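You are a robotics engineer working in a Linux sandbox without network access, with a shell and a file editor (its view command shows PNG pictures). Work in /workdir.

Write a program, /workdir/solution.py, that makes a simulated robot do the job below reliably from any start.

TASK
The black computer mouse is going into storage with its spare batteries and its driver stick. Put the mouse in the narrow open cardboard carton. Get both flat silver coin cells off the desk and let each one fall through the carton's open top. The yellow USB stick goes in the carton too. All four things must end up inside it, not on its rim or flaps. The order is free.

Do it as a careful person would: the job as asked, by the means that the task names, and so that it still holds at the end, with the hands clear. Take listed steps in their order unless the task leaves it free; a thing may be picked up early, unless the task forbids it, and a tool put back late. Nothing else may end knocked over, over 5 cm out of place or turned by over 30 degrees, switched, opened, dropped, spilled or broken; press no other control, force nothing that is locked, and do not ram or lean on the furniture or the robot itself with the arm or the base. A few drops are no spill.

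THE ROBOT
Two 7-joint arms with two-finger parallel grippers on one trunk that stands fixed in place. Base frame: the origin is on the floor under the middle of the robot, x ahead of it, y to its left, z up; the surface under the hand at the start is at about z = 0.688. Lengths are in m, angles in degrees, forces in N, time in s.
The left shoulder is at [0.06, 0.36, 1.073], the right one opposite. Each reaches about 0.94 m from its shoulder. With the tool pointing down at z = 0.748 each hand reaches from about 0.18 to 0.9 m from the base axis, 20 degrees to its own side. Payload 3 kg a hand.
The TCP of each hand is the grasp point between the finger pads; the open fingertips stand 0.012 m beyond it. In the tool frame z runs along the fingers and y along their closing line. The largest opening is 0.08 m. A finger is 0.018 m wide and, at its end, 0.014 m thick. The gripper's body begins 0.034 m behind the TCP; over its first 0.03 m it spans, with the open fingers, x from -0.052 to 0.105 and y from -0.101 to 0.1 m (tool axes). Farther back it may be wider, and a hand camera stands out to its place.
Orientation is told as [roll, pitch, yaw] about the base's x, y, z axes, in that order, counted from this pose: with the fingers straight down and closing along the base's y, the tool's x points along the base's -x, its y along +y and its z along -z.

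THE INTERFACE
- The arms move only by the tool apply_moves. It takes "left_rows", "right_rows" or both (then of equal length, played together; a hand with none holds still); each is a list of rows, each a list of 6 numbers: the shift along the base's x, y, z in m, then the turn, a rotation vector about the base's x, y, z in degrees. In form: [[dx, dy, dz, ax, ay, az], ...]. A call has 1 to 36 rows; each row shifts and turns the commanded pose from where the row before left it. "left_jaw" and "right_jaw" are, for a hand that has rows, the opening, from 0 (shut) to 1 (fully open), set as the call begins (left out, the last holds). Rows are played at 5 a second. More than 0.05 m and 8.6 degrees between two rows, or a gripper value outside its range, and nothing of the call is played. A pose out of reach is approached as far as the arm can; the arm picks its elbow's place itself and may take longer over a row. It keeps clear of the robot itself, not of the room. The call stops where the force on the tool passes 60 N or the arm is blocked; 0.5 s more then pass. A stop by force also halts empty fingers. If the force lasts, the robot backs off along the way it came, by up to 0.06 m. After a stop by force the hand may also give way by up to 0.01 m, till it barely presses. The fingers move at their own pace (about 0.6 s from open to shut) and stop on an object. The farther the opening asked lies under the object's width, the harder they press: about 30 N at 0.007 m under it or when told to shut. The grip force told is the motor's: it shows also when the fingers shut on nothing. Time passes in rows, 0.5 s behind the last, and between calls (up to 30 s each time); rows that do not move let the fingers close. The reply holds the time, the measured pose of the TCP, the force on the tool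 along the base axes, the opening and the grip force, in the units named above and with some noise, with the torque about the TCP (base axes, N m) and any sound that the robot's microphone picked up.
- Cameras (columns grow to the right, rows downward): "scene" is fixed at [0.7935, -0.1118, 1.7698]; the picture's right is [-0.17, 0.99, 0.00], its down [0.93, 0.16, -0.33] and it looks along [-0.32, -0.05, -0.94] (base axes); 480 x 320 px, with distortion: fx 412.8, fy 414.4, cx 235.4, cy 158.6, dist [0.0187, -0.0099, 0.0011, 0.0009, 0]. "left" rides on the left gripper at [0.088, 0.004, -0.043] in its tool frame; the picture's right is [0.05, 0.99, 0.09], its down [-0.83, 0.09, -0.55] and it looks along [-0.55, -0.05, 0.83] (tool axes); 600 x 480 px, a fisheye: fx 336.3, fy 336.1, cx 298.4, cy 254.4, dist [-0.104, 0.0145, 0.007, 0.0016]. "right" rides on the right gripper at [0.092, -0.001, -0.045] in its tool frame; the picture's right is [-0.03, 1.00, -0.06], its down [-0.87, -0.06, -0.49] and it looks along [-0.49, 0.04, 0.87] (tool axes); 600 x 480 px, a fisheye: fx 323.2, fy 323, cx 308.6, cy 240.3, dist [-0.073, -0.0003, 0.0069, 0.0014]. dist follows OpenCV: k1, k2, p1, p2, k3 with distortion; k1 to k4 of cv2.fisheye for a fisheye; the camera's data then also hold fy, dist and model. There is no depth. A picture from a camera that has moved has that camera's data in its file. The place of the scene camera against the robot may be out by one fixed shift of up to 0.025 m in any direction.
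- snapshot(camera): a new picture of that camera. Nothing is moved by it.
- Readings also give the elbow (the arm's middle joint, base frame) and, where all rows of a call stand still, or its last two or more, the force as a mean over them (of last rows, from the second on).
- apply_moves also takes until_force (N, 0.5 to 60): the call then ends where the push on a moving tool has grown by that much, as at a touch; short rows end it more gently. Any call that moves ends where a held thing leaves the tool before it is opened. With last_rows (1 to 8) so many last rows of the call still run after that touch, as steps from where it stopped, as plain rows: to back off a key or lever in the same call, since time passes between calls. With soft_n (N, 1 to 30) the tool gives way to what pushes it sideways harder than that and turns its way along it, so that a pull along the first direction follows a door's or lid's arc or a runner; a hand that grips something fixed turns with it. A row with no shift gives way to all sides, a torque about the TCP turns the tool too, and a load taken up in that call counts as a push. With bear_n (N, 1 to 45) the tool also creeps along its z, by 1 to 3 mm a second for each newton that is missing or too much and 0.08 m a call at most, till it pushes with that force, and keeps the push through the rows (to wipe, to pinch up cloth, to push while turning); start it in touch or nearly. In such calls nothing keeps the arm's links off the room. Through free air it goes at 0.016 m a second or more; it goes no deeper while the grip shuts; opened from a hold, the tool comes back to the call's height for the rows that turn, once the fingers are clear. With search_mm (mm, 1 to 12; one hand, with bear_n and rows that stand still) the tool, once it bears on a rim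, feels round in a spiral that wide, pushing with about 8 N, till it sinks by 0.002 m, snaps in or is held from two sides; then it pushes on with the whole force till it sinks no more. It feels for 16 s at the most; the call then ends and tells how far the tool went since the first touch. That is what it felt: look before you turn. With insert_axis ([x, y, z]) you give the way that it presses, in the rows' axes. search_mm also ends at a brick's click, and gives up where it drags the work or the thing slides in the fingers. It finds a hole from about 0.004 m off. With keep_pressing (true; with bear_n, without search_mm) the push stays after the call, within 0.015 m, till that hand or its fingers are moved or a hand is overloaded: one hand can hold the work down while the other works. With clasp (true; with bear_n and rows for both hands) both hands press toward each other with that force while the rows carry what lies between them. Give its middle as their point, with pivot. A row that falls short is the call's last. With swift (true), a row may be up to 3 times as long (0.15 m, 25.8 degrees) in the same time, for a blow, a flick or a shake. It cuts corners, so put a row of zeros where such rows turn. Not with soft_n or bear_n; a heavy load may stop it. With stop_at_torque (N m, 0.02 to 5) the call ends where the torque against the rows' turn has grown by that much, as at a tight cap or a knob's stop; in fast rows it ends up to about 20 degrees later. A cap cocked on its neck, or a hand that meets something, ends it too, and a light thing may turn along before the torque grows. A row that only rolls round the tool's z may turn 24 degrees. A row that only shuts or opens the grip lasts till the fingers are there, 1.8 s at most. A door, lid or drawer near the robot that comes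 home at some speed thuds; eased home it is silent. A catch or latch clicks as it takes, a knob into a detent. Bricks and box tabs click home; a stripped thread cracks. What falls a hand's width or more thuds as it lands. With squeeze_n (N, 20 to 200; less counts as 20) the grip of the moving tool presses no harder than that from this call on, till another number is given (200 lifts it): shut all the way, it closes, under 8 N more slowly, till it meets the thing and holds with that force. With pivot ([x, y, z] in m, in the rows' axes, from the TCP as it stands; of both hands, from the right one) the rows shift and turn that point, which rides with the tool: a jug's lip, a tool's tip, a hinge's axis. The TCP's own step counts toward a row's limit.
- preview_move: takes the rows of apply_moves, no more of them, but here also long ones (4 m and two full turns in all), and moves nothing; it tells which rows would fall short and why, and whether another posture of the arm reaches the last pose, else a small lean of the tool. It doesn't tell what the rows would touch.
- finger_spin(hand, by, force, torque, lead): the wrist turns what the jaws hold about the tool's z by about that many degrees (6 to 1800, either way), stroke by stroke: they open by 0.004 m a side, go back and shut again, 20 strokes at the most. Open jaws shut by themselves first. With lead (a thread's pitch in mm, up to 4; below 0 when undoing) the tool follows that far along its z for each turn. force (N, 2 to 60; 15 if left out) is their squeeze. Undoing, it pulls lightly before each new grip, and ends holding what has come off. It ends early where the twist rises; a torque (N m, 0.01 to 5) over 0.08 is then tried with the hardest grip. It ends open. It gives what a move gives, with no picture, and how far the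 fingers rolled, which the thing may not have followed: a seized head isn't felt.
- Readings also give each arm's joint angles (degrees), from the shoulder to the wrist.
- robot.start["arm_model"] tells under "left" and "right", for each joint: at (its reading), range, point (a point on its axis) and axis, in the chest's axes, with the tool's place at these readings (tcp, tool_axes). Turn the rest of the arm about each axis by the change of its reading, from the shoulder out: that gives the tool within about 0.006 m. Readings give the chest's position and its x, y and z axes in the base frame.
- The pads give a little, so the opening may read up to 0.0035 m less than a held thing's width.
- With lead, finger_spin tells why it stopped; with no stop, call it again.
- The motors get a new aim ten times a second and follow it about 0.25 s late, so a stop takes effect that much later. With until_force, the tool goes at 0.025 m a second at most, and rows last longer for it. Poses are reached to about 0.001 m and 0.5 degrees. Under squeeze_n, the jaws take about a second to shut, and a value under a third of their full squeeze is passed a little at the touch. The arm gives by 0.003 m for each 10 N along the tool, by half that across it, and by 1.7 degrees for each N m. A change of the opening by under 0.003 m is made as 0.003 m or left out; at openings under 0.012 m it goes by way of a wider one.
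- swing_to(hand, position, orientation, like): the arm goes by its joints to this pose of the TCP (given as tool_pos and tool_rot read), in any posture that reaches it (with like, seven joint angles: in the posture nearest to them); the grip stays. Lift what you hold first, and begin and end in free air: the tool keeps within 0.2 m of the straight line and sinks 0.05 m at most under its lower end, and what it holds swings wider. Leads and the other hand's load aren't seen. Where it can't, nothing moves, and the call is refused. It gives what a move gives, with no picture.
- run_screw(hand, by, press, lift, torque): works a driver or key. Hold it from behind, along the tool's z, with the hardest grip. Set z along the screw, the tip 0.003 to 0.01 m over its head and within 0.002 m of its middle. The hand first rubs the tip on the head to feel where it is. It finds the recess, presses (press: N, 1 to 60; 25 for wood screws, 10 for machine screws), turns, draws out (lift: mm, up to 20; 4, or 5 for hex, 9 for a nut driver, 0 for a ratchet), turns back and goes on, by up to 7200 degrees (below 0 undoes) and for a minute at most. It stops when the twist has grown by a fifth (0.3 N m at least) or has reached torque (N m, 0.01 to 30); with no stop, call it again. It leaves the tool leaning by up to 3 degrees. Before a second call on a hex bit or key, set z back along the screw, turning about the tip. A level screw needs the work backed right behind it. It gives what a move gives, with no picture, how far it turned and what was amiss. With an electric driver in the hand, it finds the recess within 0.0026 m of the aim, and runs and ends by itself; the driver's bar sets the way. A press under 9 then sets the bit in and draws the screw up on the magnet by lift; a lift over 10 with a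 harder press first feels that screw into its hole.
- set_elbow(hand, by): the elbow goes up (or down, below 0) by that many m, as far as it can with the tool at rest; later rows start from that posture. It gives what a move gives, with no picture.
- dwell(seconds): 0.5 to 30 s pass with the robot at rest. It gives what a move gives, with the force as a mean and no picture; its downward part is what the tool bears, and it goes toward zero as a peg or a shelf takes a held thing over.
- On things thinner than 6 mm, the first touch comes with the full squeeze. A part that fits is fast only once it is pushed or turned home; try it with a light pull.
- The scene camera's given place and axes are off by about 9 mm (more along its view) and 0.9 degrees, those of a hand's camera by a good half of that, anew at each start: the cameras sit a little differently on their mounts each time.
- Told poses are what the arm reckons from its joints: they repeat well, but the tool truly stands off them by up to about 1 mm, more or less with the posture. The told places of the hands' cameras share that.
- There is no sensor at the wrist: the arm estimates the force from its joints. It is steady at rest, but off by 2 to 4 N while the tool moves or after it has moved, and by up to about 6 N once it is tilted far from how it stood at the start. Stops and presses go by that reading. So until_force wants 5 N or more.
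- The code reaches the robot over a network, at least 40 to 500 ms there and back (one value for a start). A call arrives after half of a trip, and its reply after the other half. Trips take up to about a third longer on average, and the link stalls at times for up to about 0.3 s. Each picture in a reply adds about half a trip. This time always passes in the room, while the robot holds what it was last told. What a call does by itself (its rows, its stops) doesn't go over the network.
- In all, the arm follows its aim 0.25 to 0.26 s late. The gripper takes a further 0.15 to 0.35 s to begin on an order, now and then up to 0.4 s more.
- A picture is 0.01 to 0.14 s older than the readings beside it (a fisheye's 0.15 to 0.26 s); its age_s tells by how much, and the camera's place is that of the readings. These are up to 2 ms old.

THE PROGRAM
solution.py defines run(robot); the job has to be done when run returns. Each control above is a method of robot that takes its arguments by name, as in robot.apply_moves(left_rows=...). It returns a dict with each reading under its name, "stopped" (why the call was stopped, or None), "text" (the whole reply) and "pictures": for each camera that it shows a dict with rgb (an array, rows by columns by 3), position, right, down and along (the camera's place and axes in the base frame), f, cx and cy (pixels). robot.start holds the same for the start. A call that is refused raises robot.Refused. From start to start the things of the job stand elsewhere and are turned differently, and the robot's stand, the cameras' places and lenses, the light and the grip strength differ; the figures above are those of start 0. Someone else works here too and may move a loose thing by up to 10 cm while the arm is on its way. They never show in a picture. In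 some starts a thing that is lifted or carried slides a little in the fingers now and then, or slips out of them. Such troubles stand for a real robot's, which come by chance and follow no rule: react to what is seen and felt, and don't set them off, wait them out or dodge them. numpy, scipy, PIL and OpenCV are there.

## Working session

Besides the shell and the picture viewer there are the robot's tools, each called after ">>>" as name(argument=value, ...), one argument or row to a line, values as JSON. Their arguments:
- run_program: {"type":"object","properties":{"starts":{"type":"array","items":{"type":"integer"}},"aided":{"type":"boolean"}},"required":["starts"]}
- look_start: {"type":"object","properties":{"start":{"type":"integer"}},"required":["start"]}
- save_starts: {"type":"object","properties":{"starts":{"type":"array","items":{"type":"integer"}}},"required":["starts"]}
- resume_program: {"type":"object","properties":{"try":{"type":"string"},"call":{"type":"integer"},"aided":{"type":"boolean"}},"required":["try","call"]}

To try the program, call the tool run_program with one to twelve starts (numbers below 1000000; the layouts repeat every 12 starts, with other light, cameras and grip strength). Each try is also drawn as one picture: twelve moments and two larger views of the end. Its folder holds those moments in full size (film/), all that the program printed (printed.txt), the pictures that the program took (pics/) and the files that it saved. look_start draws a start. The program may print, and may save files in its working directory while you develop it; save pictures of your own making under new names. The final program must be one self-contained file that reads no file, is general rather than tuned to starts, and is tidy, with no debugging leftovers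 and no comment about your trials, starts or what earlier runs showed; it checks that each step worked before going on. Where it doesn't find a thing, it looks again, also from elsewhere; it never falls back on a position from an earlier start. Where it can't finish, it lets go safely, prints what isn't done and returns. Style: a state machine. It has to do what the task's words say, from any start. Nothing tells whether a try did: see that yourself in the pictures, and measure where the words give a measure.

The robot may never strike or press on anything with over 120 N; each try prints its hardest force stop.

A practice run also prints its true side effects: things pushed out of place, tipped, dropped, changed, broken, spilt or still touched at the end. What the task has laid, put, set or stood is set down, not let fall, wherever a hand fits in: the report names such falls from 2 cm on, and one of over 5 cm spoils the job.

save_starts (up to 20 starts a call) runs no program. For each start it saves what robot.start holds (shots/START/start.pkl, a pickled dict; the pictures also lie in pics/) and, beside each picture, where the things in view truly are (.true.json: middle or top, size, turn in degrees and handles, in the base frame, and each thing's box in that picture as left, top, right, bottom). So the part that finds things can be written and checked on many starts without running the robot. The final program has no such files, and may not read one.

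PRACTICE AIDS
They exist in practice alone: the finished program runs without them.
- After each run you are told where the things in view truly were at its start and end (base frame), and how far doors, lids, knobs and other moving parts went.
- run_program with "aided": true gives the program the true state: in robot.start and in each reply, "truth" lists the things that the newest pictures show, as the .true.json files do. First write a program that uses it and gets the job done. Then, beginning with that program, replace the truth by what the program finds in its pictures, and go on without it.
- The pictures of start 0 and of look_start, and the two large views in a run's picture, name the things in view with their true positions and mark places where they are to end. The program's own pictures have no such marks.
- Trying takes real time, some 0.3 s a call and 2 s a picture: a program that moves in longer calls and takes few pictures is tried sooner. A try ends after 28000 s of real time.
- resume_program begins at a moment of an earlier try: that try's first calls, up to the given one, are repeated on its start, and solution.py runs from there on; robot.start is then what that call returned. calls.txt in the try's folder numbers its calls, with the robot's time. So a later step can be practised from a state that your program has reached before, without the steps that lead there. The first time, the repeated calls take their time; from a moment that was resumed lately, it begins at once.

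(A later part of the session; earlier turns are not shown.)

```bash
cd /workdir && ls dev dev/src runs | head -80 && wc -l dev/src/* && cat dev/src/00_head.py dev/src/05_body.py
```

```text
dev:
a.png
aid.py
b.png
build.sh
cache
cam0.py
crop.py
data.py
dev.sh
e1.py
e2.py
lib0.py
log.py
m_left.png
m_right.png
m_scene.png
mont.py
sol.py
src
t.py
t_cal.py
t_car.py
tr.py

dev/src:
00_head.py
05_body.py
10_camera.py
20_carton.py
28_find.py
30_room.py
40_hand.py
50_job.py

runs:
002_start0
003_start0
004_start0
004_start1
004_start10
004_start11
004_start2
004_start3
004_start4
004_start5
004_start6
004_start7
004_start8
004_start9
005_start0
006_start4
006_start7
007_start0
008_start1
008_start2
008_start7
008_start8
   85 dev/src/00_head.py
  102 dev/src/05_body.py
  206 dev/src/10_camera.py
  268 dev/src/20_carton.py
  157 dev/src/28_find.py
  185 dev/src/30_room.py
  112 dev/src/40_hand.py
  366 dev/src/50_job.py
 1481 total
"""Packs the mouse, both coin cells and the USB stick into the open carton."""
import copy
import itertools
from collections import Counter, namedtuple
from enum import Enum, auto

import cv2
import numpy as np
from scipy import ndimage, sparse
from scipy.optimize import least_squares, minimize
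from scipy.sparse.csgraph import connected_components
from scipy.spatial import ConvexHull, cKDTree
from scipy.spatial.transform import Rotation

HANDS = ("left", "right")
X, Y, Z = np.eye(3)
TOOL_DOWN = np.diag([-1.0, 1.0, -1.0])


# ---------------------------------------------------------------- geometry

def unit(v):
    v = np.asarray(v, float)
    return v / (np.linalg.norm(v, axis=-1, keepdims=True) + 1e-12)


def turn(axis, degrees):
    return Rotation.from_rotvec(unit(axis) * degrees, degrees=True).as_matrix()


def heading(v):
    return float(np.degrees(np.arctan2(v[1], v[0])))


def level(degrees):
    """The level unit vector with this heading."""
    return np.array([np.cos(np.radians(degrees)), np.sin(np.radians(degrees)), 0.0])


def wrap(degrees, period=360.0):
    return (degrees + period / 2) % period - period / 2


def gap(a, b):
    """Distance between two places, seen from above."""
    return float(np.hypot(a[0] - b[0], a[1] - b[1]))


class Pose:
    """A rigid frame: the columns of R are its axes, p is its origin."""

    def __init__(self, p=(0, 0, 0), R=None):
        self.p = np.array(p, float)
        self.R = np.eye(3) if R is None else np.array(R, float)

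    def __matmul__(self, other):
        return Pose(self.p + self.R @ other.p, self.R @ other.R)

    def inverse(self):
        return Pose(-self.p @ self.R, self.R.T)

    def out(self, points):
        return np.asarray(points, float) @ self.R.T + self.p

    def into(self, points):
        return (np.asarray(points, float) - self.p) @ self.R

    def shifted(self, d):
        return Pose(self.p + d, self.R)

    def at_height(self, z):
        return Pose([self.p[0], self.p[1], z], self.R)

    def nudged(self, step):
        """Moved by a shift and a rotation vector (radians), both in its own axes."""
        return self @ Pose(step[:3], Rotation.from_rotvec(step[3:6]).as_matrix())

    def step_to(self, other):
        """Shift and rotation vector (degrees) in base axes that lead to the other pose."""
        return np.r_[other.p - self.p, Rotation.from_matrix(other.R @ self.R.T).as_rotvec(degrees=True)]

    def stepped(self, step):
        return Pose(self.p + step[:3], Rotation.from_rotvec(step[3:], degrees=True).as_matrix() @ self.R)


# ---------------------------------------------------------------- the robot's shape

MAX_OPENING = 0.08
TIP = 0.0124            # fingertips beyond the TCP
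PAD_HALF = 0.009        # half the width of a finger
FINGER_BOXES = 6
VISIBLE_BOXES = 7       # fingers and palm: the boxes that the hand's own camera can see


def hand_boxes(opening, lens):
    """The hand as boxes (low corner, high corner) in the tool frame, with its camera's lens at that place."""
    inner = opening / 2
    boxes = []
    for half_x, y0, y1, z0, z1 in ((PAD_HALF, 0.0, 0.015, -0.007, TIP), (0.0105, 0.002, 0.021, -0.016, -0.007),
                                   (0.0105, 0.006, 0.0265, -0.036, -0.016)):
        boxes.append(([-half_x, inner + y0, z0], [half_x, inner + y1, z1]))
        boxes.append(([-half_x, -inner - y1, z0], [half_x, -inner - y0, z1]))
    boxes += [([-0.022, -0.102, -0.09], [0.022, 0.102, -0.034]),       # palm
              ([-0.034, -0.104, -0.145], [0.034, 0.104, -0.09]),       # back of the hand
              ([-0.053, -0.019, -0.087], [-0.022, 0.019, -0.043]),     # block opposite the camera
              ([0.022, -0.014, -0.1], [0.062, 0.014, -0.074]),         # the camera's bracket and its housing
              ([0.062, -0.014, -0.09], [0.09, 0.014, -0.06]),
              (lens + [-0.016, -0.02, -0.035], lens + [0.003, 0.02, 0.0]),
              (lens + [0.003, -0.02, -0.035], lens + [0.025, 0.02, -0.013])]
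    return np.array(boxes)


def box_corners(low, high):
    return np.array(list(itertools.product(*zip(low, high))))


def box_faces(low, high):
    """The outlines of a box's six faces, finely enough divided for a fisheye."""
    corners = box_corners(low, high)
    t = np.linspace(0, 1, 12, endpoint=False)[None, :, None]
    for face in ((0, 1, 3, 2), (4, 5, 7, 6), (0, 1, 5, 4), (2, 3, 7, 6), (0, 2, 6, 4), (1, 3, 7, 5)):
        a = corners[list(face)]
        yield (a[:, None] * (1 - t) + np.roll(a, -1, 0)[:, None] * t).reshape(-1, 3)


class Kinematics:
    """The model of one arm. Postures are rows of seven joint angles in degrees."""

    SEED = np.array([0.0, 25.0, 0.0, 100.0, 0.0, 60.0, 0.0])

    def __init__(self, model, chest):
        self.at, self.range = np.array(model["at"], float), np.array(model["range"], float)
        self.points, self.axes = chest.out(model["point"]), unit(model["axis"]) @ chest.R.T
        self.tool = chest @ Pose(model["tcp"], Rotation.from_matrix(np.transpose(model["tool_axes"])).as_matrix())
        self.shoulder = self.points[0]

    def chain(self, postures):
        """For each posture: the joints' places and axes, and the tool's place and axes."""
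        R, shift = np.tile(np.eye(3), (len(postures), 1, 1)), np.zeros((len(postures), 3))
        points, axes = [], []
        for point, axis, change in zip(self.points, self.axes, (postures - self.at).T):
            points.append(R @ point + shift)
            axes.append(R @ axis)
            R = R @ Rotation.from_rotvec(np.outer(change, axis), degrees=True).as_matrix()
            shift = points[-1] - R @ point
        return np.stack(points, 1), np.stack(axes, 1), R @ self.tool.p + shift, R @ self.tool.R

    def solve(self, poses, swivels):
        """Postures that reach the poses with the elbow's axis tilted by the swivels (degrees).

        Also gives by how many degrees each keeps off the joint limits; below zero it fails."""
        p, R = np.array([pose.p for pose in poses]), np.array([pose.R for pose in poses])
        q = np.tile(self.SEED, (len(p), 1))
        q[:, 0] = np.degrees(np.arctan2(*(p - self.shoulder).T[1::-1])) * np.sign(self.axes[0, 2])
        _, axes, _, now = self.chain(q)
        q[:, 6] = (Rotation.from_matrix(R @ now.transpose(0, 2, 1)).as_rotvec(degrees=True) * axes[:, 6]).sum(1)
        for _ in range(22):
            points, axes, tcp, now = self.chain(q)
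            error = np.c_[3 * (p - tcp), Rotation.from_matrix(R @ now.transpose(0, 2, 1)).as_rotvec(),
                          np.sin(np.radians(swivels)) - axes[:, 3, 2]]
            tilt = np.cross(axes, axes[:, 3:4])[..., 2:] * (np.arange(7) < 3)[:, None]
            J = np.concatenate([3 * np.cross(axes, tcp[:, None] - points), axes, tilt], 2)
            step = np.linalg.solve(J @ J.transpose(0, 2, 1) + 1e-3 * np.eye(7), J @ error[..., None])[..., 0]
            q += np.degrees(step) / np.maximum(1, np.abs(step).max(1, keepdims=True) / 0.4)
            q[:, :6] = np.clip(q[:, :6], *self.range[:6].T)
        middle = self.range[6].mean()
        q[:, 6] = middle + wrap(q[:, 6] - middle)
        room = np.minimum(q - self.range[:, 0], self.range[:, 1] - q).min(1)
        return q, np.where(np.abs(error[:, :6]).max(1) < 0.002, room, -1.0)

    def links(self, postures):
        """The arm from the elbow to the flange as balls: their centres for each posture, and their radii."""
        points, axes, tcp, R = self.chain(postures)
        elbow, wrist, back = points[:, 3], points[:, 4], -R[:, :, 2]
        forearm = axes[:, 4] * np.sign(self.axes[4] @ (self.points[4] - self.points[3]))
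        side = -axes[:, 5]
        centres, radii = [], []
        for a, b, radius, count in ((tcp + 0.14 * back, tcp + 0.235 * back, 0.048, 4),
                                    (wrist, wrist + 0.085 * side, 0.052, 3),
                                    (wrist + 0.1 * side, wrist - 0.17 * forearm + 0.075 * side, 0.037, 6),
                                    (wrist - 0.2 * forearm, wrist - 0.33 * forearm, 0.066, 4),
                                    (elbow - 0.05 * axes[:, 3], elbow + 0.05 * axes[:, 3], 0.07, 2)):
            centres += list(np.linspace(a, b, count))
            radii += [radius] * count
        return np.stack(centres, 1), np.array(radii)
```

```bash
cd /workdir && cat dev/src/10_camera.py dev/src/20_carton.py
```

```text
# ---------------------------------------------------------------- cameras

def bilinear(image, uv):
    """Values of an image at pixel places of any shape (..., 2); zero outside."""
    flat = np.asarray(uv, np.float32).reshape(-1, 2)
    rows = max(1, -(-len(flat) // 1024))
    grid = np.zeros((rows * 1024, 2), np.float32)
    grid[:len(flat)] = flat
    values = cv2.remap(image, grid.reshape(rows, 1024, 2), None, cv2.INTER_LINEAR)
    return values.reshape((-1,) + image.shape[2:])[:len(flat)].reshape(np.shape(uv)[:-1] + image.shape[2:])


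def plane_grid(centre, half, cell, z):
    """Points of a level square patch; rows run along x and columns along y."""
    steps = np.arange(-round(half / cell), round(half / cell) + 1) * cell
    x, y = np.meshgrid(centre[0] + steps, centre[1] + steps, indexing="ij")
    return np.stack([x, y, np.full_like(x, z)], -1)


class View:
    """One fisheye picture from a hand camera, with its told and its corrected pose."""

    def __init__(self, hand, picture, tool, opening):
        self.hand, self.tool, self.opening = hand, tool, opening
        self.rgb = np.ascontiguousarray(picture["rgb"], np.uint8)
        u, _, vt = np.linalg.svd(np.array([picture["right"], picture["down"], picture["along"]], float).T)
        self.told = self.pose = Pose(picture["position"], u @ vt)
        self.focal = np.array([picture["f"], picture.get("fy", picture["f"])], float)
        self.centre = np.array([picture["cx"], picture["cy"]], float)
        self.dist = np.r_[np.array(picture.get("dist", []), float), np.zeros(5)]
        self.fisheye = picture.get("model") == "fisheye"
        self.lit = self._image_circle()
        self.features = None
        self.set_pose(self.told)
        self.white = self._white()

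    def _white(self):
        """The colour of the light, plain surfaces in the picture."""
        pixels = self.rgb[::4, ::4][self.lit[::4, ::4]].astype(np.float32)
        palest = np.argsort(pixels.min(1))
        return np.median(pixels[palest[int(0.8 * len(pixels)):int(0.95 * len(pixels))]], 0) + 1

    def _image_circle(self):
        rows, cols = np.indices(self.rgb.shape[:2])
        radius = np.hypot(cols - self.centre[0], rows - self.centre[1]).astype(int)
        bright = cv2.blur(self.rgb, (3, 3)).max(axis=2) > 25
        share = np.bincount(radius.ravel(), bright.ravel()) / np.maximum(np.bincount(radius.ravel()), 1)
        return radius < np.max(np.flatnonzero(share > 0.05), initial=250) - 5

    def set_pose(self, pose):
        """Takes a corrected pose and masks out the camera's own hand."""
        self.pose = pose
        own = np.zeros(self.rgb.shape[:2], np.uint8)
        for low, high in hand_boxes(self.opening, self.tool.into(pose.p))[:VISIBLE_BOXES]:
            for face in box_faces(low - 0.002, high + 0.002):
                cv2.fillPoly(own, [np.round(self.project(self.tool.out(face))).astype(np.int32)], 1)
        self.valid = (self.lit & (own == 0)).astype(np.float32)
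        self.valid[[0, 1, -2, -1], :] = self.valid[:, [0, 1, -2, -1]] = 0

    def without(self, points):
        """A copy that is blind where the hull of these points stands in the way."""
        masked = copy.copy(self)
        hull = cv2.convexHull(np.round(self.project(points)).astype(np.int32))
        masked.valid = cv2.polylines(cv2.fillConvexPoly(self.valid.copy(), hull, 0), [hull], True, 0, 2)
        return masked

    def _radius(self, angle):
        if self.fisheye:
            return angle * np.polyval(np.r_[self.dist[3::-1], 1], np.minimum(angle, 1.35) ** 2)
        tangent = np.tan(np.minimum(angle, 1.4))
        return tangent * np.polyval(np.r_[self.dist[[4, 1, 0]], 1], np.minimum(tangent, 1.3) ** 2)

    def project(self, points):
        q = self.pose.into(points)
        off_axis = np.hypot(q[..., 0], q[..., 1]) + 1e-12
        scale = self._radius(np.arctan2(off_axis, q[..., 2])) / off_axis
        return q[..., :2] * scale[..., None] * self.focal + self.centre

    def local_rays(self, uv):
        m = (np.asarray(uv, float) - self.centre) / self.focal
        radius = np.linalg.norm(m, axis=-1, keepdims=True) + 1e-12
        table = np.linspace(0, 1.4, 700)
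        angle = np.interp(radius, self._radius(table), table)
        return np.concatenate([m * np.sin(angle) / radius, np.cos(angle)], -1)

    def sees(self, points):
        return bilinear(self.valid, self.project(points)) > 0.99

    def colours(self, points):
        """The colours at these places and whether the picture shows them."""
        uv = self.project(points)
        return bilinear(self.rgb, uv), bilinear(self.valid, uv) > 0.99

    def find_features(self, z):
        """Upright SIFT features of the picture as it would look from straight above."""
        drop = self.pose.p[2] - z
        cell = drop / 330
        grid = plane_grid(self.pose.p + 0.6 * drop * self.pose.R[:, 2], 1.2 * drop, cell, z)
        rgb, seen = self.colours(grid)
        grey = (255 * (cv2.cvtColor(rgb, cv2.COLOR_RGB2GRAY) / 255) ** 0.7).astype(np.uint8)
        sift = cv2.SIFT_create(2000, contrastThreshold=0.015)
        found = sift.detect(grey, cv2.erode(seen.astype(np.uint8), np.ones((15, 15), np.uint8)))
        upright = [cv2.KeyPoint(x, y, size, 0, 0, octave) for (x, y), size, octave
                   in sorted({(k.pt, k.size, k.octave) for k in found if k.size < 14})]
        if len(upright) < 10:
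            return
        upright, descriptors = sift.compute(grey, upright)
        places = grid[0, 0] + cell * np.array([[k.pt[1] - 0.25, k.pt[0] - 0.25, 0] for k in upright])
        self.features = (unit(self.pose.into(places)), descriptors)


class Survey:
    """Matches features between views to find the cameras' mounting errors and a point cloud."""

    MOUNT_SIGMA = np.array([0.005] * 3 + [0.009] * 3)
    VIEW_SIGMA = np.array([0.0003] * 3 + [0.0005] * 3)

    def __init__(self):
        self.views, self.matches = [], []
        self.mount = {hand: np.zeros(6) for hand in HANDS}
        self.cloud = np.zeros((0, 3))

    def correct(self, view):
        view.set_pose(view.told.nudged(self.mount[view.hand]))
        return view

    def add(self, view, z):
        view.find_features(z)
        if view.features is None:
            return
        for i, other in enumerate(self.views):
            pairs = self._match(other, view)
            if len(pairs) >= 8:
                self.matches.append((i, len(self.views), pairs))
        self.views.append(view)

    @staticmethod
    def _match(a, b):
        base = b.pose.p - a.pose.p
        if np.linalg.norm(base) < 0.02:
            return []
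        da, db = (np.sqrt(v.features[1] / (v.features[1].sum(1, keepdims=True) + 1)) for v in (a, b))
        distance = np.sqrt(np.maximum(2 - 2 * da @ db.T, 0))
        i, j = np.arange(len(da)), distance.argmin(1)
        good = (distance[i, j] < 0.8 * np.partition(distance, 1, axis=1)[:, 1]) & (distance.argmin(0)[j] == i)
        ray_a, ray_b = a.features[0] @ a.pose.R.T, b.features[0][j] @ b.pose.R.T
        good &= np.abs((unit(np.cross(base, ray_a)) * ray_b).sum(1)) < 0.09
        return np.c_[i, j][good]

    def _tracks(self):
        """For each observation of a matched feature: its track, its view and its ray."""
        first = np.cumsum([0] + [len(v.features[0]) for v in self.views])
        links = np.vstack([pairs + [first[i], first[j]] for i, j, pairs in self.matches])
        graph = sparse.coo_matrix((np.ones(len(links)), links.T), shape=(first[-1],) * 2)
        track = connected_components(graph, directed=False)[1]
        view = np.repeat(np.arange(len(self.views)), np.diff(first))
        size = np.bincount(track)
        distinct = np.bincount(np.unique(np.c_[track, view], axis=0)[:, 0])
        keep = ((size > 1) & (size == distinct))[track]
        rays = np.vstack([v.features[0] for v in self.views])
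        return np.unique(track[keep], return_inverse=True)[1], view[keep], rays[keep]

    def adjust(self):
        """Robust bundle adjustment of both mounts and of a small error for each view."""
        if not self.matches:
            return
        track, view, local = self._tracks()
        count, n = len(self.views), len(track)
        owner = np.eye(2)[[HANDS.index(v.hand) for v in self.views]]
        spread = np.kron(np.c_[owner, np.eye(count)], np.eye(6))
        prior = 1 / np.r_[np.tile(self.MOUNT_SIGMA, 2), np.tile(self.VIEW_SIGMA, count)] ** 2
        state = np.r_[self.mount["left"], self.mount["right"], np.zeros(6 * count)]
        gather = sparse.csr_matrix((np.ones(n), (track, np.arange(n))))
        weight = np.ones(n)
        for tolerance in (12, 8, 5, 3, 2, 1.2, 0.8, 0.8, 0.8):
            poses = [v.told.nudged(e) for v, e in zip(self.views, (spread @ state).reshape(-1, 6))]
            R, p = np.array([q.R for q in poses])[view], np.array([q.p for q in poses])[view]
            ray = np.einsum("nij,nj->ni", R, local)
            across = np.eye(3) - ray[:, :, None] * ray[:, None, :]
            for _ in range(2):
                block = across * weight[:, None, None]
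                inverse = np.linalg.inv((gather @ block.reshape(n, 9)).reshape(-1, 3, 3) + 1e-9 * np.eye(3))
                points = np.einsum("nij,nj->ni", inverse, gather @ np.einsum("nij,nj->ni", block, p))
                depth = ((points[track] - p) * ray).sum(1)
                miss = np.einsum("nij,nj->ni", across, points[track] - p)
                pixels_per_m = 330 / np.clip(depth, 0.08, 3)
                error = np.where((depth > 0.08) & (depth < 3), np.linalg.norm(miss, axis=1) * pixels_per_m, 100)
                used, weight = weight, pixels_per_m ** 2 / (1 + (error / tolerance) ** 2) ** 2
            root = np.sqrt(used)[:, None, None]
            spin = np.cross(ray[:, :, None], R, axis=1) * depth[:, None, None]
            by_view = sparse.bsr_matrix((np.concatenate([-across @ R, spin], 2) * root, view, np.arange(n + 1)),
                                        shape=(3 * n, 6 * count))
            by_point = sparse.bsr_matrix((across * root, track, np.arange(n + 1)))
            mixed = by_point.T @ by_view
            inverse = sparse.bsr_matrix((inverse, np.arange(len(points)), np.arange(len(points) + 1)))
            reduced = (by_view.T @ by_view).toarray() - (mixed.T @ inverse @ mixed).toarray()
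            slope = spread.T @ (by_view.T @ (miss * root[:, 0]).ravel()) + prior * state
            state -= np.linalg.solve(spread.T @ reduced @ spread + np.diag(prior), slope)
        self.mount = {"left": state[:6], "right": state[6:12]}
        for v, e in zip(self.views, (spread @ state).reshape(-1, 6)):
            v.set_pose(v.told.nudged(e))
        seen = gather @ np.ones(n)
        parallax = 1 - np.linalg.norm(gather @ ray, axis=1) / seen
        self.cloud = points[(seen >= 3) & (gather @ (error > 1.0) == 0) & (parallax > 0.004)]


# ---------------------------------------------------------------- fitting shapes to edges

def desk_height(cloud):
    """The lowest well-filled level of the point cloud above the floor."""
    z = np.sort(cloud[cloud[:, 2] > 0.4, 2])
    if len(z) < 30:
        return None
    count = np.searchsorted(z, z + 0.003) - np.searchsorted(z, z - 0.003)
    height = z[np.argmax(count >= 0.3 * count.max())]
    for _ in range(8):
        height = z[np.abs(z - height) < 0.0025].mean()
    return float(height)


def find_edges(view, pieces, reach):
    """Looks across short 3-D line pieces (n, 2, 3) for an edge within so many pixels.

    Gives the edge's pixel place, its normal, its offset and a strength from 0 to 1."""
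    t = np.linspace(0.08, 0.92, 9)[None, :, None]
    uv = view.project(pieces[:, :1] * (1 - t) + pieces[:, 1:] * t)
    normal = unit(uv[:, -1] - uv[:, 0])[:, ::-1] * [1, -1]
    offsets = np.arange(-reach - 2, reach + 2.1, 0.5)
    probe = uv[:, :, None] + offsets[:, None] * normal[:, None, None]
    profile = np.sqrt(bilinear(view.rgb, probe) + np.float32(10))
    steps = profile[:, :, 3:] - profile[:, :, :-3]
    slope = np.linalg.norm(steps.mean(1), axis=2)
    clutter = steps.var(1).sum(2)[:, 1:-1]
    before, here, after = slope[:, :-2], slope[:, 1:-1], slope[:, 2:]
    at = offsets[1:-4] + 0.75
    strength = here ** 2 / (here ** 2 + 0.2 ** 2 + 0.6 * clutter) * ((here >= before) & (here > after))
    best = (strength * here ** 0.3 * np.exp(-0.5 * (at / (0.7 * reach)) ** 2)).argmax(1)
    before, here, after, strength = (a[np.arange(len(best)), best] for a in (before, here, after, strength))
    offset = at[best] + np.clip(0.25 * (after - before) / (2 * here - before - after + 1e-9), -0.5, 0.5)
    seen = bilinear(view.valid, uv).min(1) > 0.99
    return uv[:, 4] + offset[:, None] * normal, normal, offset, strength * seen


def fit_shape(shape, views, sigma, reaches):
    """Moves a shape till its outlines lie on edges in all views.

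    sigma tells how far its place, its turn (radians) and its scale may be off."""
    sigma = np.asarray(sigma, float)

    def moved(x):
        return type(shape)(shape.pose.nudged(x * sigma), shape.scale + x[6] * sigma[6])

    x = np.zeros(7)
    for reach in reaches:
        now, targets = moved(x), []
        for view in views:
            pieces = now.outline(view)
            if len(pieces):
                uv, normal, _, strength = find_edges(view, now.place(pieces), reach)
                targets.append((view, pieces.mean(1), uv, normal, strength))

        def residuals(y):
            trial, parts = moved(y), [y]
            for view, middles, uv, normal, strength in targets:
                miss = ((view.project(trial.place(middles)) - uv) * normal).sum(1)
                parts.append(strength * miss / np.sqrt(1 + (miss / (0.4 * reach)) ** 2))
            return np.concatenate(parts)

        x = least_squares(residuals, x, method="lm", max_nfev=60).x
    return moved(x)


def edge_support(shape, views, pixels=1.2):
    """The share of a shape's visible outline that lies on edges."""
    total, count = 0.0, 0
    for view in views:
        pieces = shape.place(shape.outline(view))
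        pieces = pieces[view.sees(pieces).all(1)]
        if len(pieces):
            _, _, offset, strength = find_edges(view, pieces, 3)
            slack = pixels + 0.25 / np.linalg.norm(pieces[:, 0] - view.pose.p, axis=1)
            total += (strength * (np.abs(offset) < slack)).sum()
            count += len(pieces)
    return total / max(count, 12)


class Shape:
    """A rigid thing of known proportions, at a pose and a scale."""

    def __init__(self, pose, scale):
        self.pose, self.scale = pose, scale

    def place(self, points):
        return self.pose.out(np.asarray(points, float) * self.scale)

    def own(self, points):
        return self.pose.into(points) / self.scale

    def carried(self, frame):
        """The same shape with its pose taken from within the frame to the outside."""
        return type(self)(frame @ self.pose, self.scale)

    @property
    def points(self):
        return self.place(self.SKIN)


# ---------------------------------------------------------------- the carton

class Carton(Shape):
    """An open box: x runs along it, the lid stands up at +y, a small flap leans in at each end."""

    HALF_LENGTH, HALF_WIDTH, RIM = 0.069, 0.0343, 0.113
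    FLAP = (0.048, 0.028, 0.1375)       # top corner of an end flap
    LID = (0.069, 0.0432, 0.178)        # top corner of the lid
    TUCK = (0.051, 0.033, 0.192)        # top corner of the lid's tongue

    @classmethod
    def sheets(cls):
        """The card as parallelograms, each a corner and two sides."""
        a, b, h = cls.HALF_LENGTH, cls.HALF_WIDTH, cls.RIM
        (fx, fy, fz), (_, ly, lz), (tx, ty, tz) = cls.FLAP, cls.LID, cls.TUCK
        sheets = [[(-a, b, h), (2 * a, 0, 0), (0, ly - b, lz - h)],
                  [(-tx, ly, lz), (2 * tx, 0, 0), (0, ty - ly, tz - lz)]]
        for side in (-1, 1):
            sheets += [[(-a, side * b, 0), (2 * a, 0, 0), (0, 0, h)],
                       [(side * a, -b, 0), (0, 2 * b, 0), (0, 0, h)],
                       [(side * a, -fy, h), (0, 2 * fy, 0), (side * (fx - a), 0, fz - h)]]
        return np.array(sheets, float)

    @classmethod
    def edges(cls):
        """The free edges and folds of the card, cut into short pieces."""
        lines = {}
        for number, (o, u, v) in enumerate(cls.sheets()):
            sides = [(o + v, o + u + v), (o, o + v), (o + u, o + u + v)] + ([(o, o + u)] if number != 1 else [])
            lines.update({tuple(np.round(p + q, 4)): (p, q) for p, q in sides})
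        pieces = []
        for p, q in lines.values():
            stops = np.linspace(p, q, 1 + max(1, round(np.linalg.norm(q - p) / 0.024)))
            pieces += zip(stops[:-1], stops[1:])
        return np.array(pieces)

    @classmethod
    def hides_own(cls, eye, points):
        """Whether card lies between the eye and each point, all in the carton's own frame."""
        o, u, v = cls.sheets().transpose(1, 0, 2)
        to_sheet = np.linalg.inv(np.stack([u, v, unit(np.cross(u, v))], 2))
        near = np.einsum("sij,nsj->nsi", to_sheet, points[:, None] - o)
        far = np.einsum("sij,sj->si", to_sheet, eye - o)
        crosses = (near[..., 2] * far[:, 2] < 0) & (np.abs(near[..., 2]) > 0.001)
        share = near[..., 2:] / np.where(crosses, near[..., 2] - far[:, 2], 1)[..., None]
        at = (near + share * (far - near))[..., :2]
        return (crosses & (np.abs(at - 0.5) < 0.51).all(2)).any(1)

    def hides(self, eye, points):
        return self.hides_own(self.own(eye), self.own(points).reshape(-1, 3))

    def outline(self, view):
        return CARTON_EDGES[~self.hides_own(self.own(view.pose.p), CARTON_EDGES.mean(1))]

    def surface(self, spacing):
        points = []
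        for o, u, v in self.sheets():
            i, j = (np.linspace(0, 1, 2 + int(np.linalg.norm(side) / spacing)) for side in (u, v))
            points.append((o + i[:, None, None] * u + j[:, None] * v).reshape(-1, 3))
        return self.place(np.vstack(points))

    def covers(self, points, margin=0.0):
        """Whether points lie over the carton's footprint."""
        half = np.array([self.HALF_LENGTH, self.HALF_WIDTH]) * self.scale + margin
        return (np.abs(self.pose.into(points)[..., :2]) < half).all(-1)

    @property
    def points(self):
        return self.place(CARTON_EDGES.reshape(-1, 3))

    @property
    def mouth(self):
        return self.place([0, 0, self.FLAP[2]])

    @property
    def top(self):
        return self.pose.p[2] + self.TUCK[2] * self.scale + 0.003


CARTON_EDGES = Carton.edges()


def straight_edge_maps(view, z, directions):
    """The view from straight above: for each direction, where a long light edge runs that way."""
    drop = view.pose.p[2] - z
    cell = drop / 260
    grid = plane_grid(view.pose.p + 0.5 * drop * view.pose.R[:, 2], 1.6 * drop, cell, z)
    rgb, seen = view.colours(grid)
    seen = cv2.erode(seen.astype(np.uint8), np.ones((7, 7), np.uint8))
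    image = cv2.GaussianBlur(np.sqrt(rgb + np.float32(10)), (0, 0), 0.9)
    grey, tint = image.mean(2), image[..., 0] - image[..., 2]
    along_x, along_y = np.gradient(np.dstack([grey, 0.6 * tint]), axis=(0, 1))
    size = np.sqrt((along_x ** 2 + along_y ** 2).sum(2) + np.float32(0.04 ** 2))
    bright = float(np.percentile(grey[seen > 0], 85)) if seen.any() else 1.0
    light = np.clip((cv2.medianBlur(grey, 5) / bright - 0.45) / 0.2, 0, 1)
    weight = (seen * cv2.dilate(light, np.ones((5, 5), np.uint8)) / size)[..., None]
    along_x, along_y = along_x * weight, along_y * weight
    maps = {}
    for direction in directions:
        c, s, _ = map(float, level(direction))
        kernel = np.zeros((29, 29), np.float32)
        for step in np.linspace(-14, 14, 113):
            kernel[round(14 + step * c), round(14 + step * s)] += 1 / 113
        line = cv2.filter2D(cv2.addWeighted(along_y, c, along_x, -s, 0), -1, kernel) ** 2
        line = cv2.dilate(line[..., 0] + line[..., 1], np.ones((5, 5), np.uint8))
        maps[direction] = cv2.GaussianBlur(line, (0, 0), 1.2)[::2, ::2].copy()
    dark = cv2.blur((1 - light) * seen, (7, 7))[::2, ::2].copy()
    return maps, dark, grid[0, 0, :2], 2 * cell


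def carton_probes():
    """Points on the carton's level edges: (side that shows it, point, direction or None for dark, weight)."""
    (fx, _, fz), (_, ly, lz), (_, ty, tz) = Carton.FLAP, Carton.LID, Carton.TUCK
    a, b, h = Carton.HALF_LENGTH, Carton.HALF_WIDTH, Carton.RIM
    probes = []
    for end in (-a, a):
        for side, y, z, weight in (("any", ly, lz, 1), ("any", ty, tz, 1), ("front", -b, h, 1), ("front", -b, 0, 0.5),
                                   ("back", b, h, 1.5), ("back", b, 0, 1)):
            probes += [(side, (0.42 * end, y, z), 0, weight), (side, (1.6 * end, y, z), 0, -0.6 * weight)]
        probes += [("any", (np.sign(end) * fx, 0, fz), 90, 0.7), ("any", (end, 0, h), 90, 0.7),
                   ("any", (end, 0, 0), 90, 0.4), ("any", (0.7 * end, (b + ly) / 2, (h + lz) / 2), None, -1)]
    return probes


def carton_guesses(views, z, centre, half, scales, count):
    """The best places and headings for the carton's level edges, by search on a grid."""
    cell, headings, probes = 0.005, range(0, 360, 5), carton_probes()
    grid = plane_grid(centre, half, cell, z)
    score = np.zeros((len(scales), len(headings)) + grid.shape[:2], np.float32)
    for view in views:
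        eye = view.pose.p
        if eye[2] < z + Carton.TUCK[2] * max(scales) + 0.02:
            continue
        maps, dark, origin, map_cell = straight_edge_maps(view, z + Carton.RIM, range(0, 180, 5))
        for j, yaw in enumerate(headings):
            R = turn(Z, yaw)
            behind = (eye - grid) @ R[:, 1] > 0.08
            for i, scale in enumerate(scales):
                sums = {"any": 0, "front": 0, "back": 0}
                for side, point, direction, weight in probes:
                    first = grid[0, 0] + scale * R @ point
                    zoom = (eye[2] - z - Carton.RIM) / (eye[2] - first[2])
                    row, col = (eye[:2] + zoom * (first - eye)[:2] - origin) / map_cell
                    k = zoom * cell / map_cell
                    source = dark if direction is None else maps[(yaw + direction) % 180]
                    sums[side] += weight * cv2.warpAffine(source, np.array([[k, 0, col], [0, k, row]]), behind.shape,
                                                          flags=cv2.INTER_LINEAR | cv2.WARP_INVERSE_MAP)
                score[i, j] += sums["any"] + np.where(behind, sums["back"], sums["front"])
    best_scale, score = score.argmax(0), score.max(0)
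    peaks = np.argwhere(score == ndimage.maximum_filter(score, 3, mode="wrap"))
    peaks = peaks[np.argsort(-score[tuple(peaks.T)])[:count]]
    return [Carton(Pose(grid[row, col], turn(Z, headings[j])), scales[best_scale[j, row, col]]) for j, row, col in peaks]


def refine_carton(carton, views, reaches=(6, 4, 3, 2), scale_sigma=0.02):
    return fit_shape(carton, views, [0.01, 0.01, 0.0006, 0.006, 0.006, 0.1, scale_sigma], reaches)


def find_carton(views, z, centre, half, scales=(0.94, 1.0, 1.06, 1.12, 1.18, 1.24)):
    """The carton that fits the views best within a square, and how well it fits."""
    guesses = carton_guesses(views, z, centre, half, scales, 200)
    guesses.sort(key=lambda guess: -edge_support(guess, views, 2.5))
    fits = [refine_carton(guess, views, scale_sigma=0.02 if len(scales) > 1 else 0.0003) for guess in guesses[:12]]
    supports = [edge_support(fit, views) for fit in fits]
    return fits[int(np.argmax(supports))], max(supports)
```

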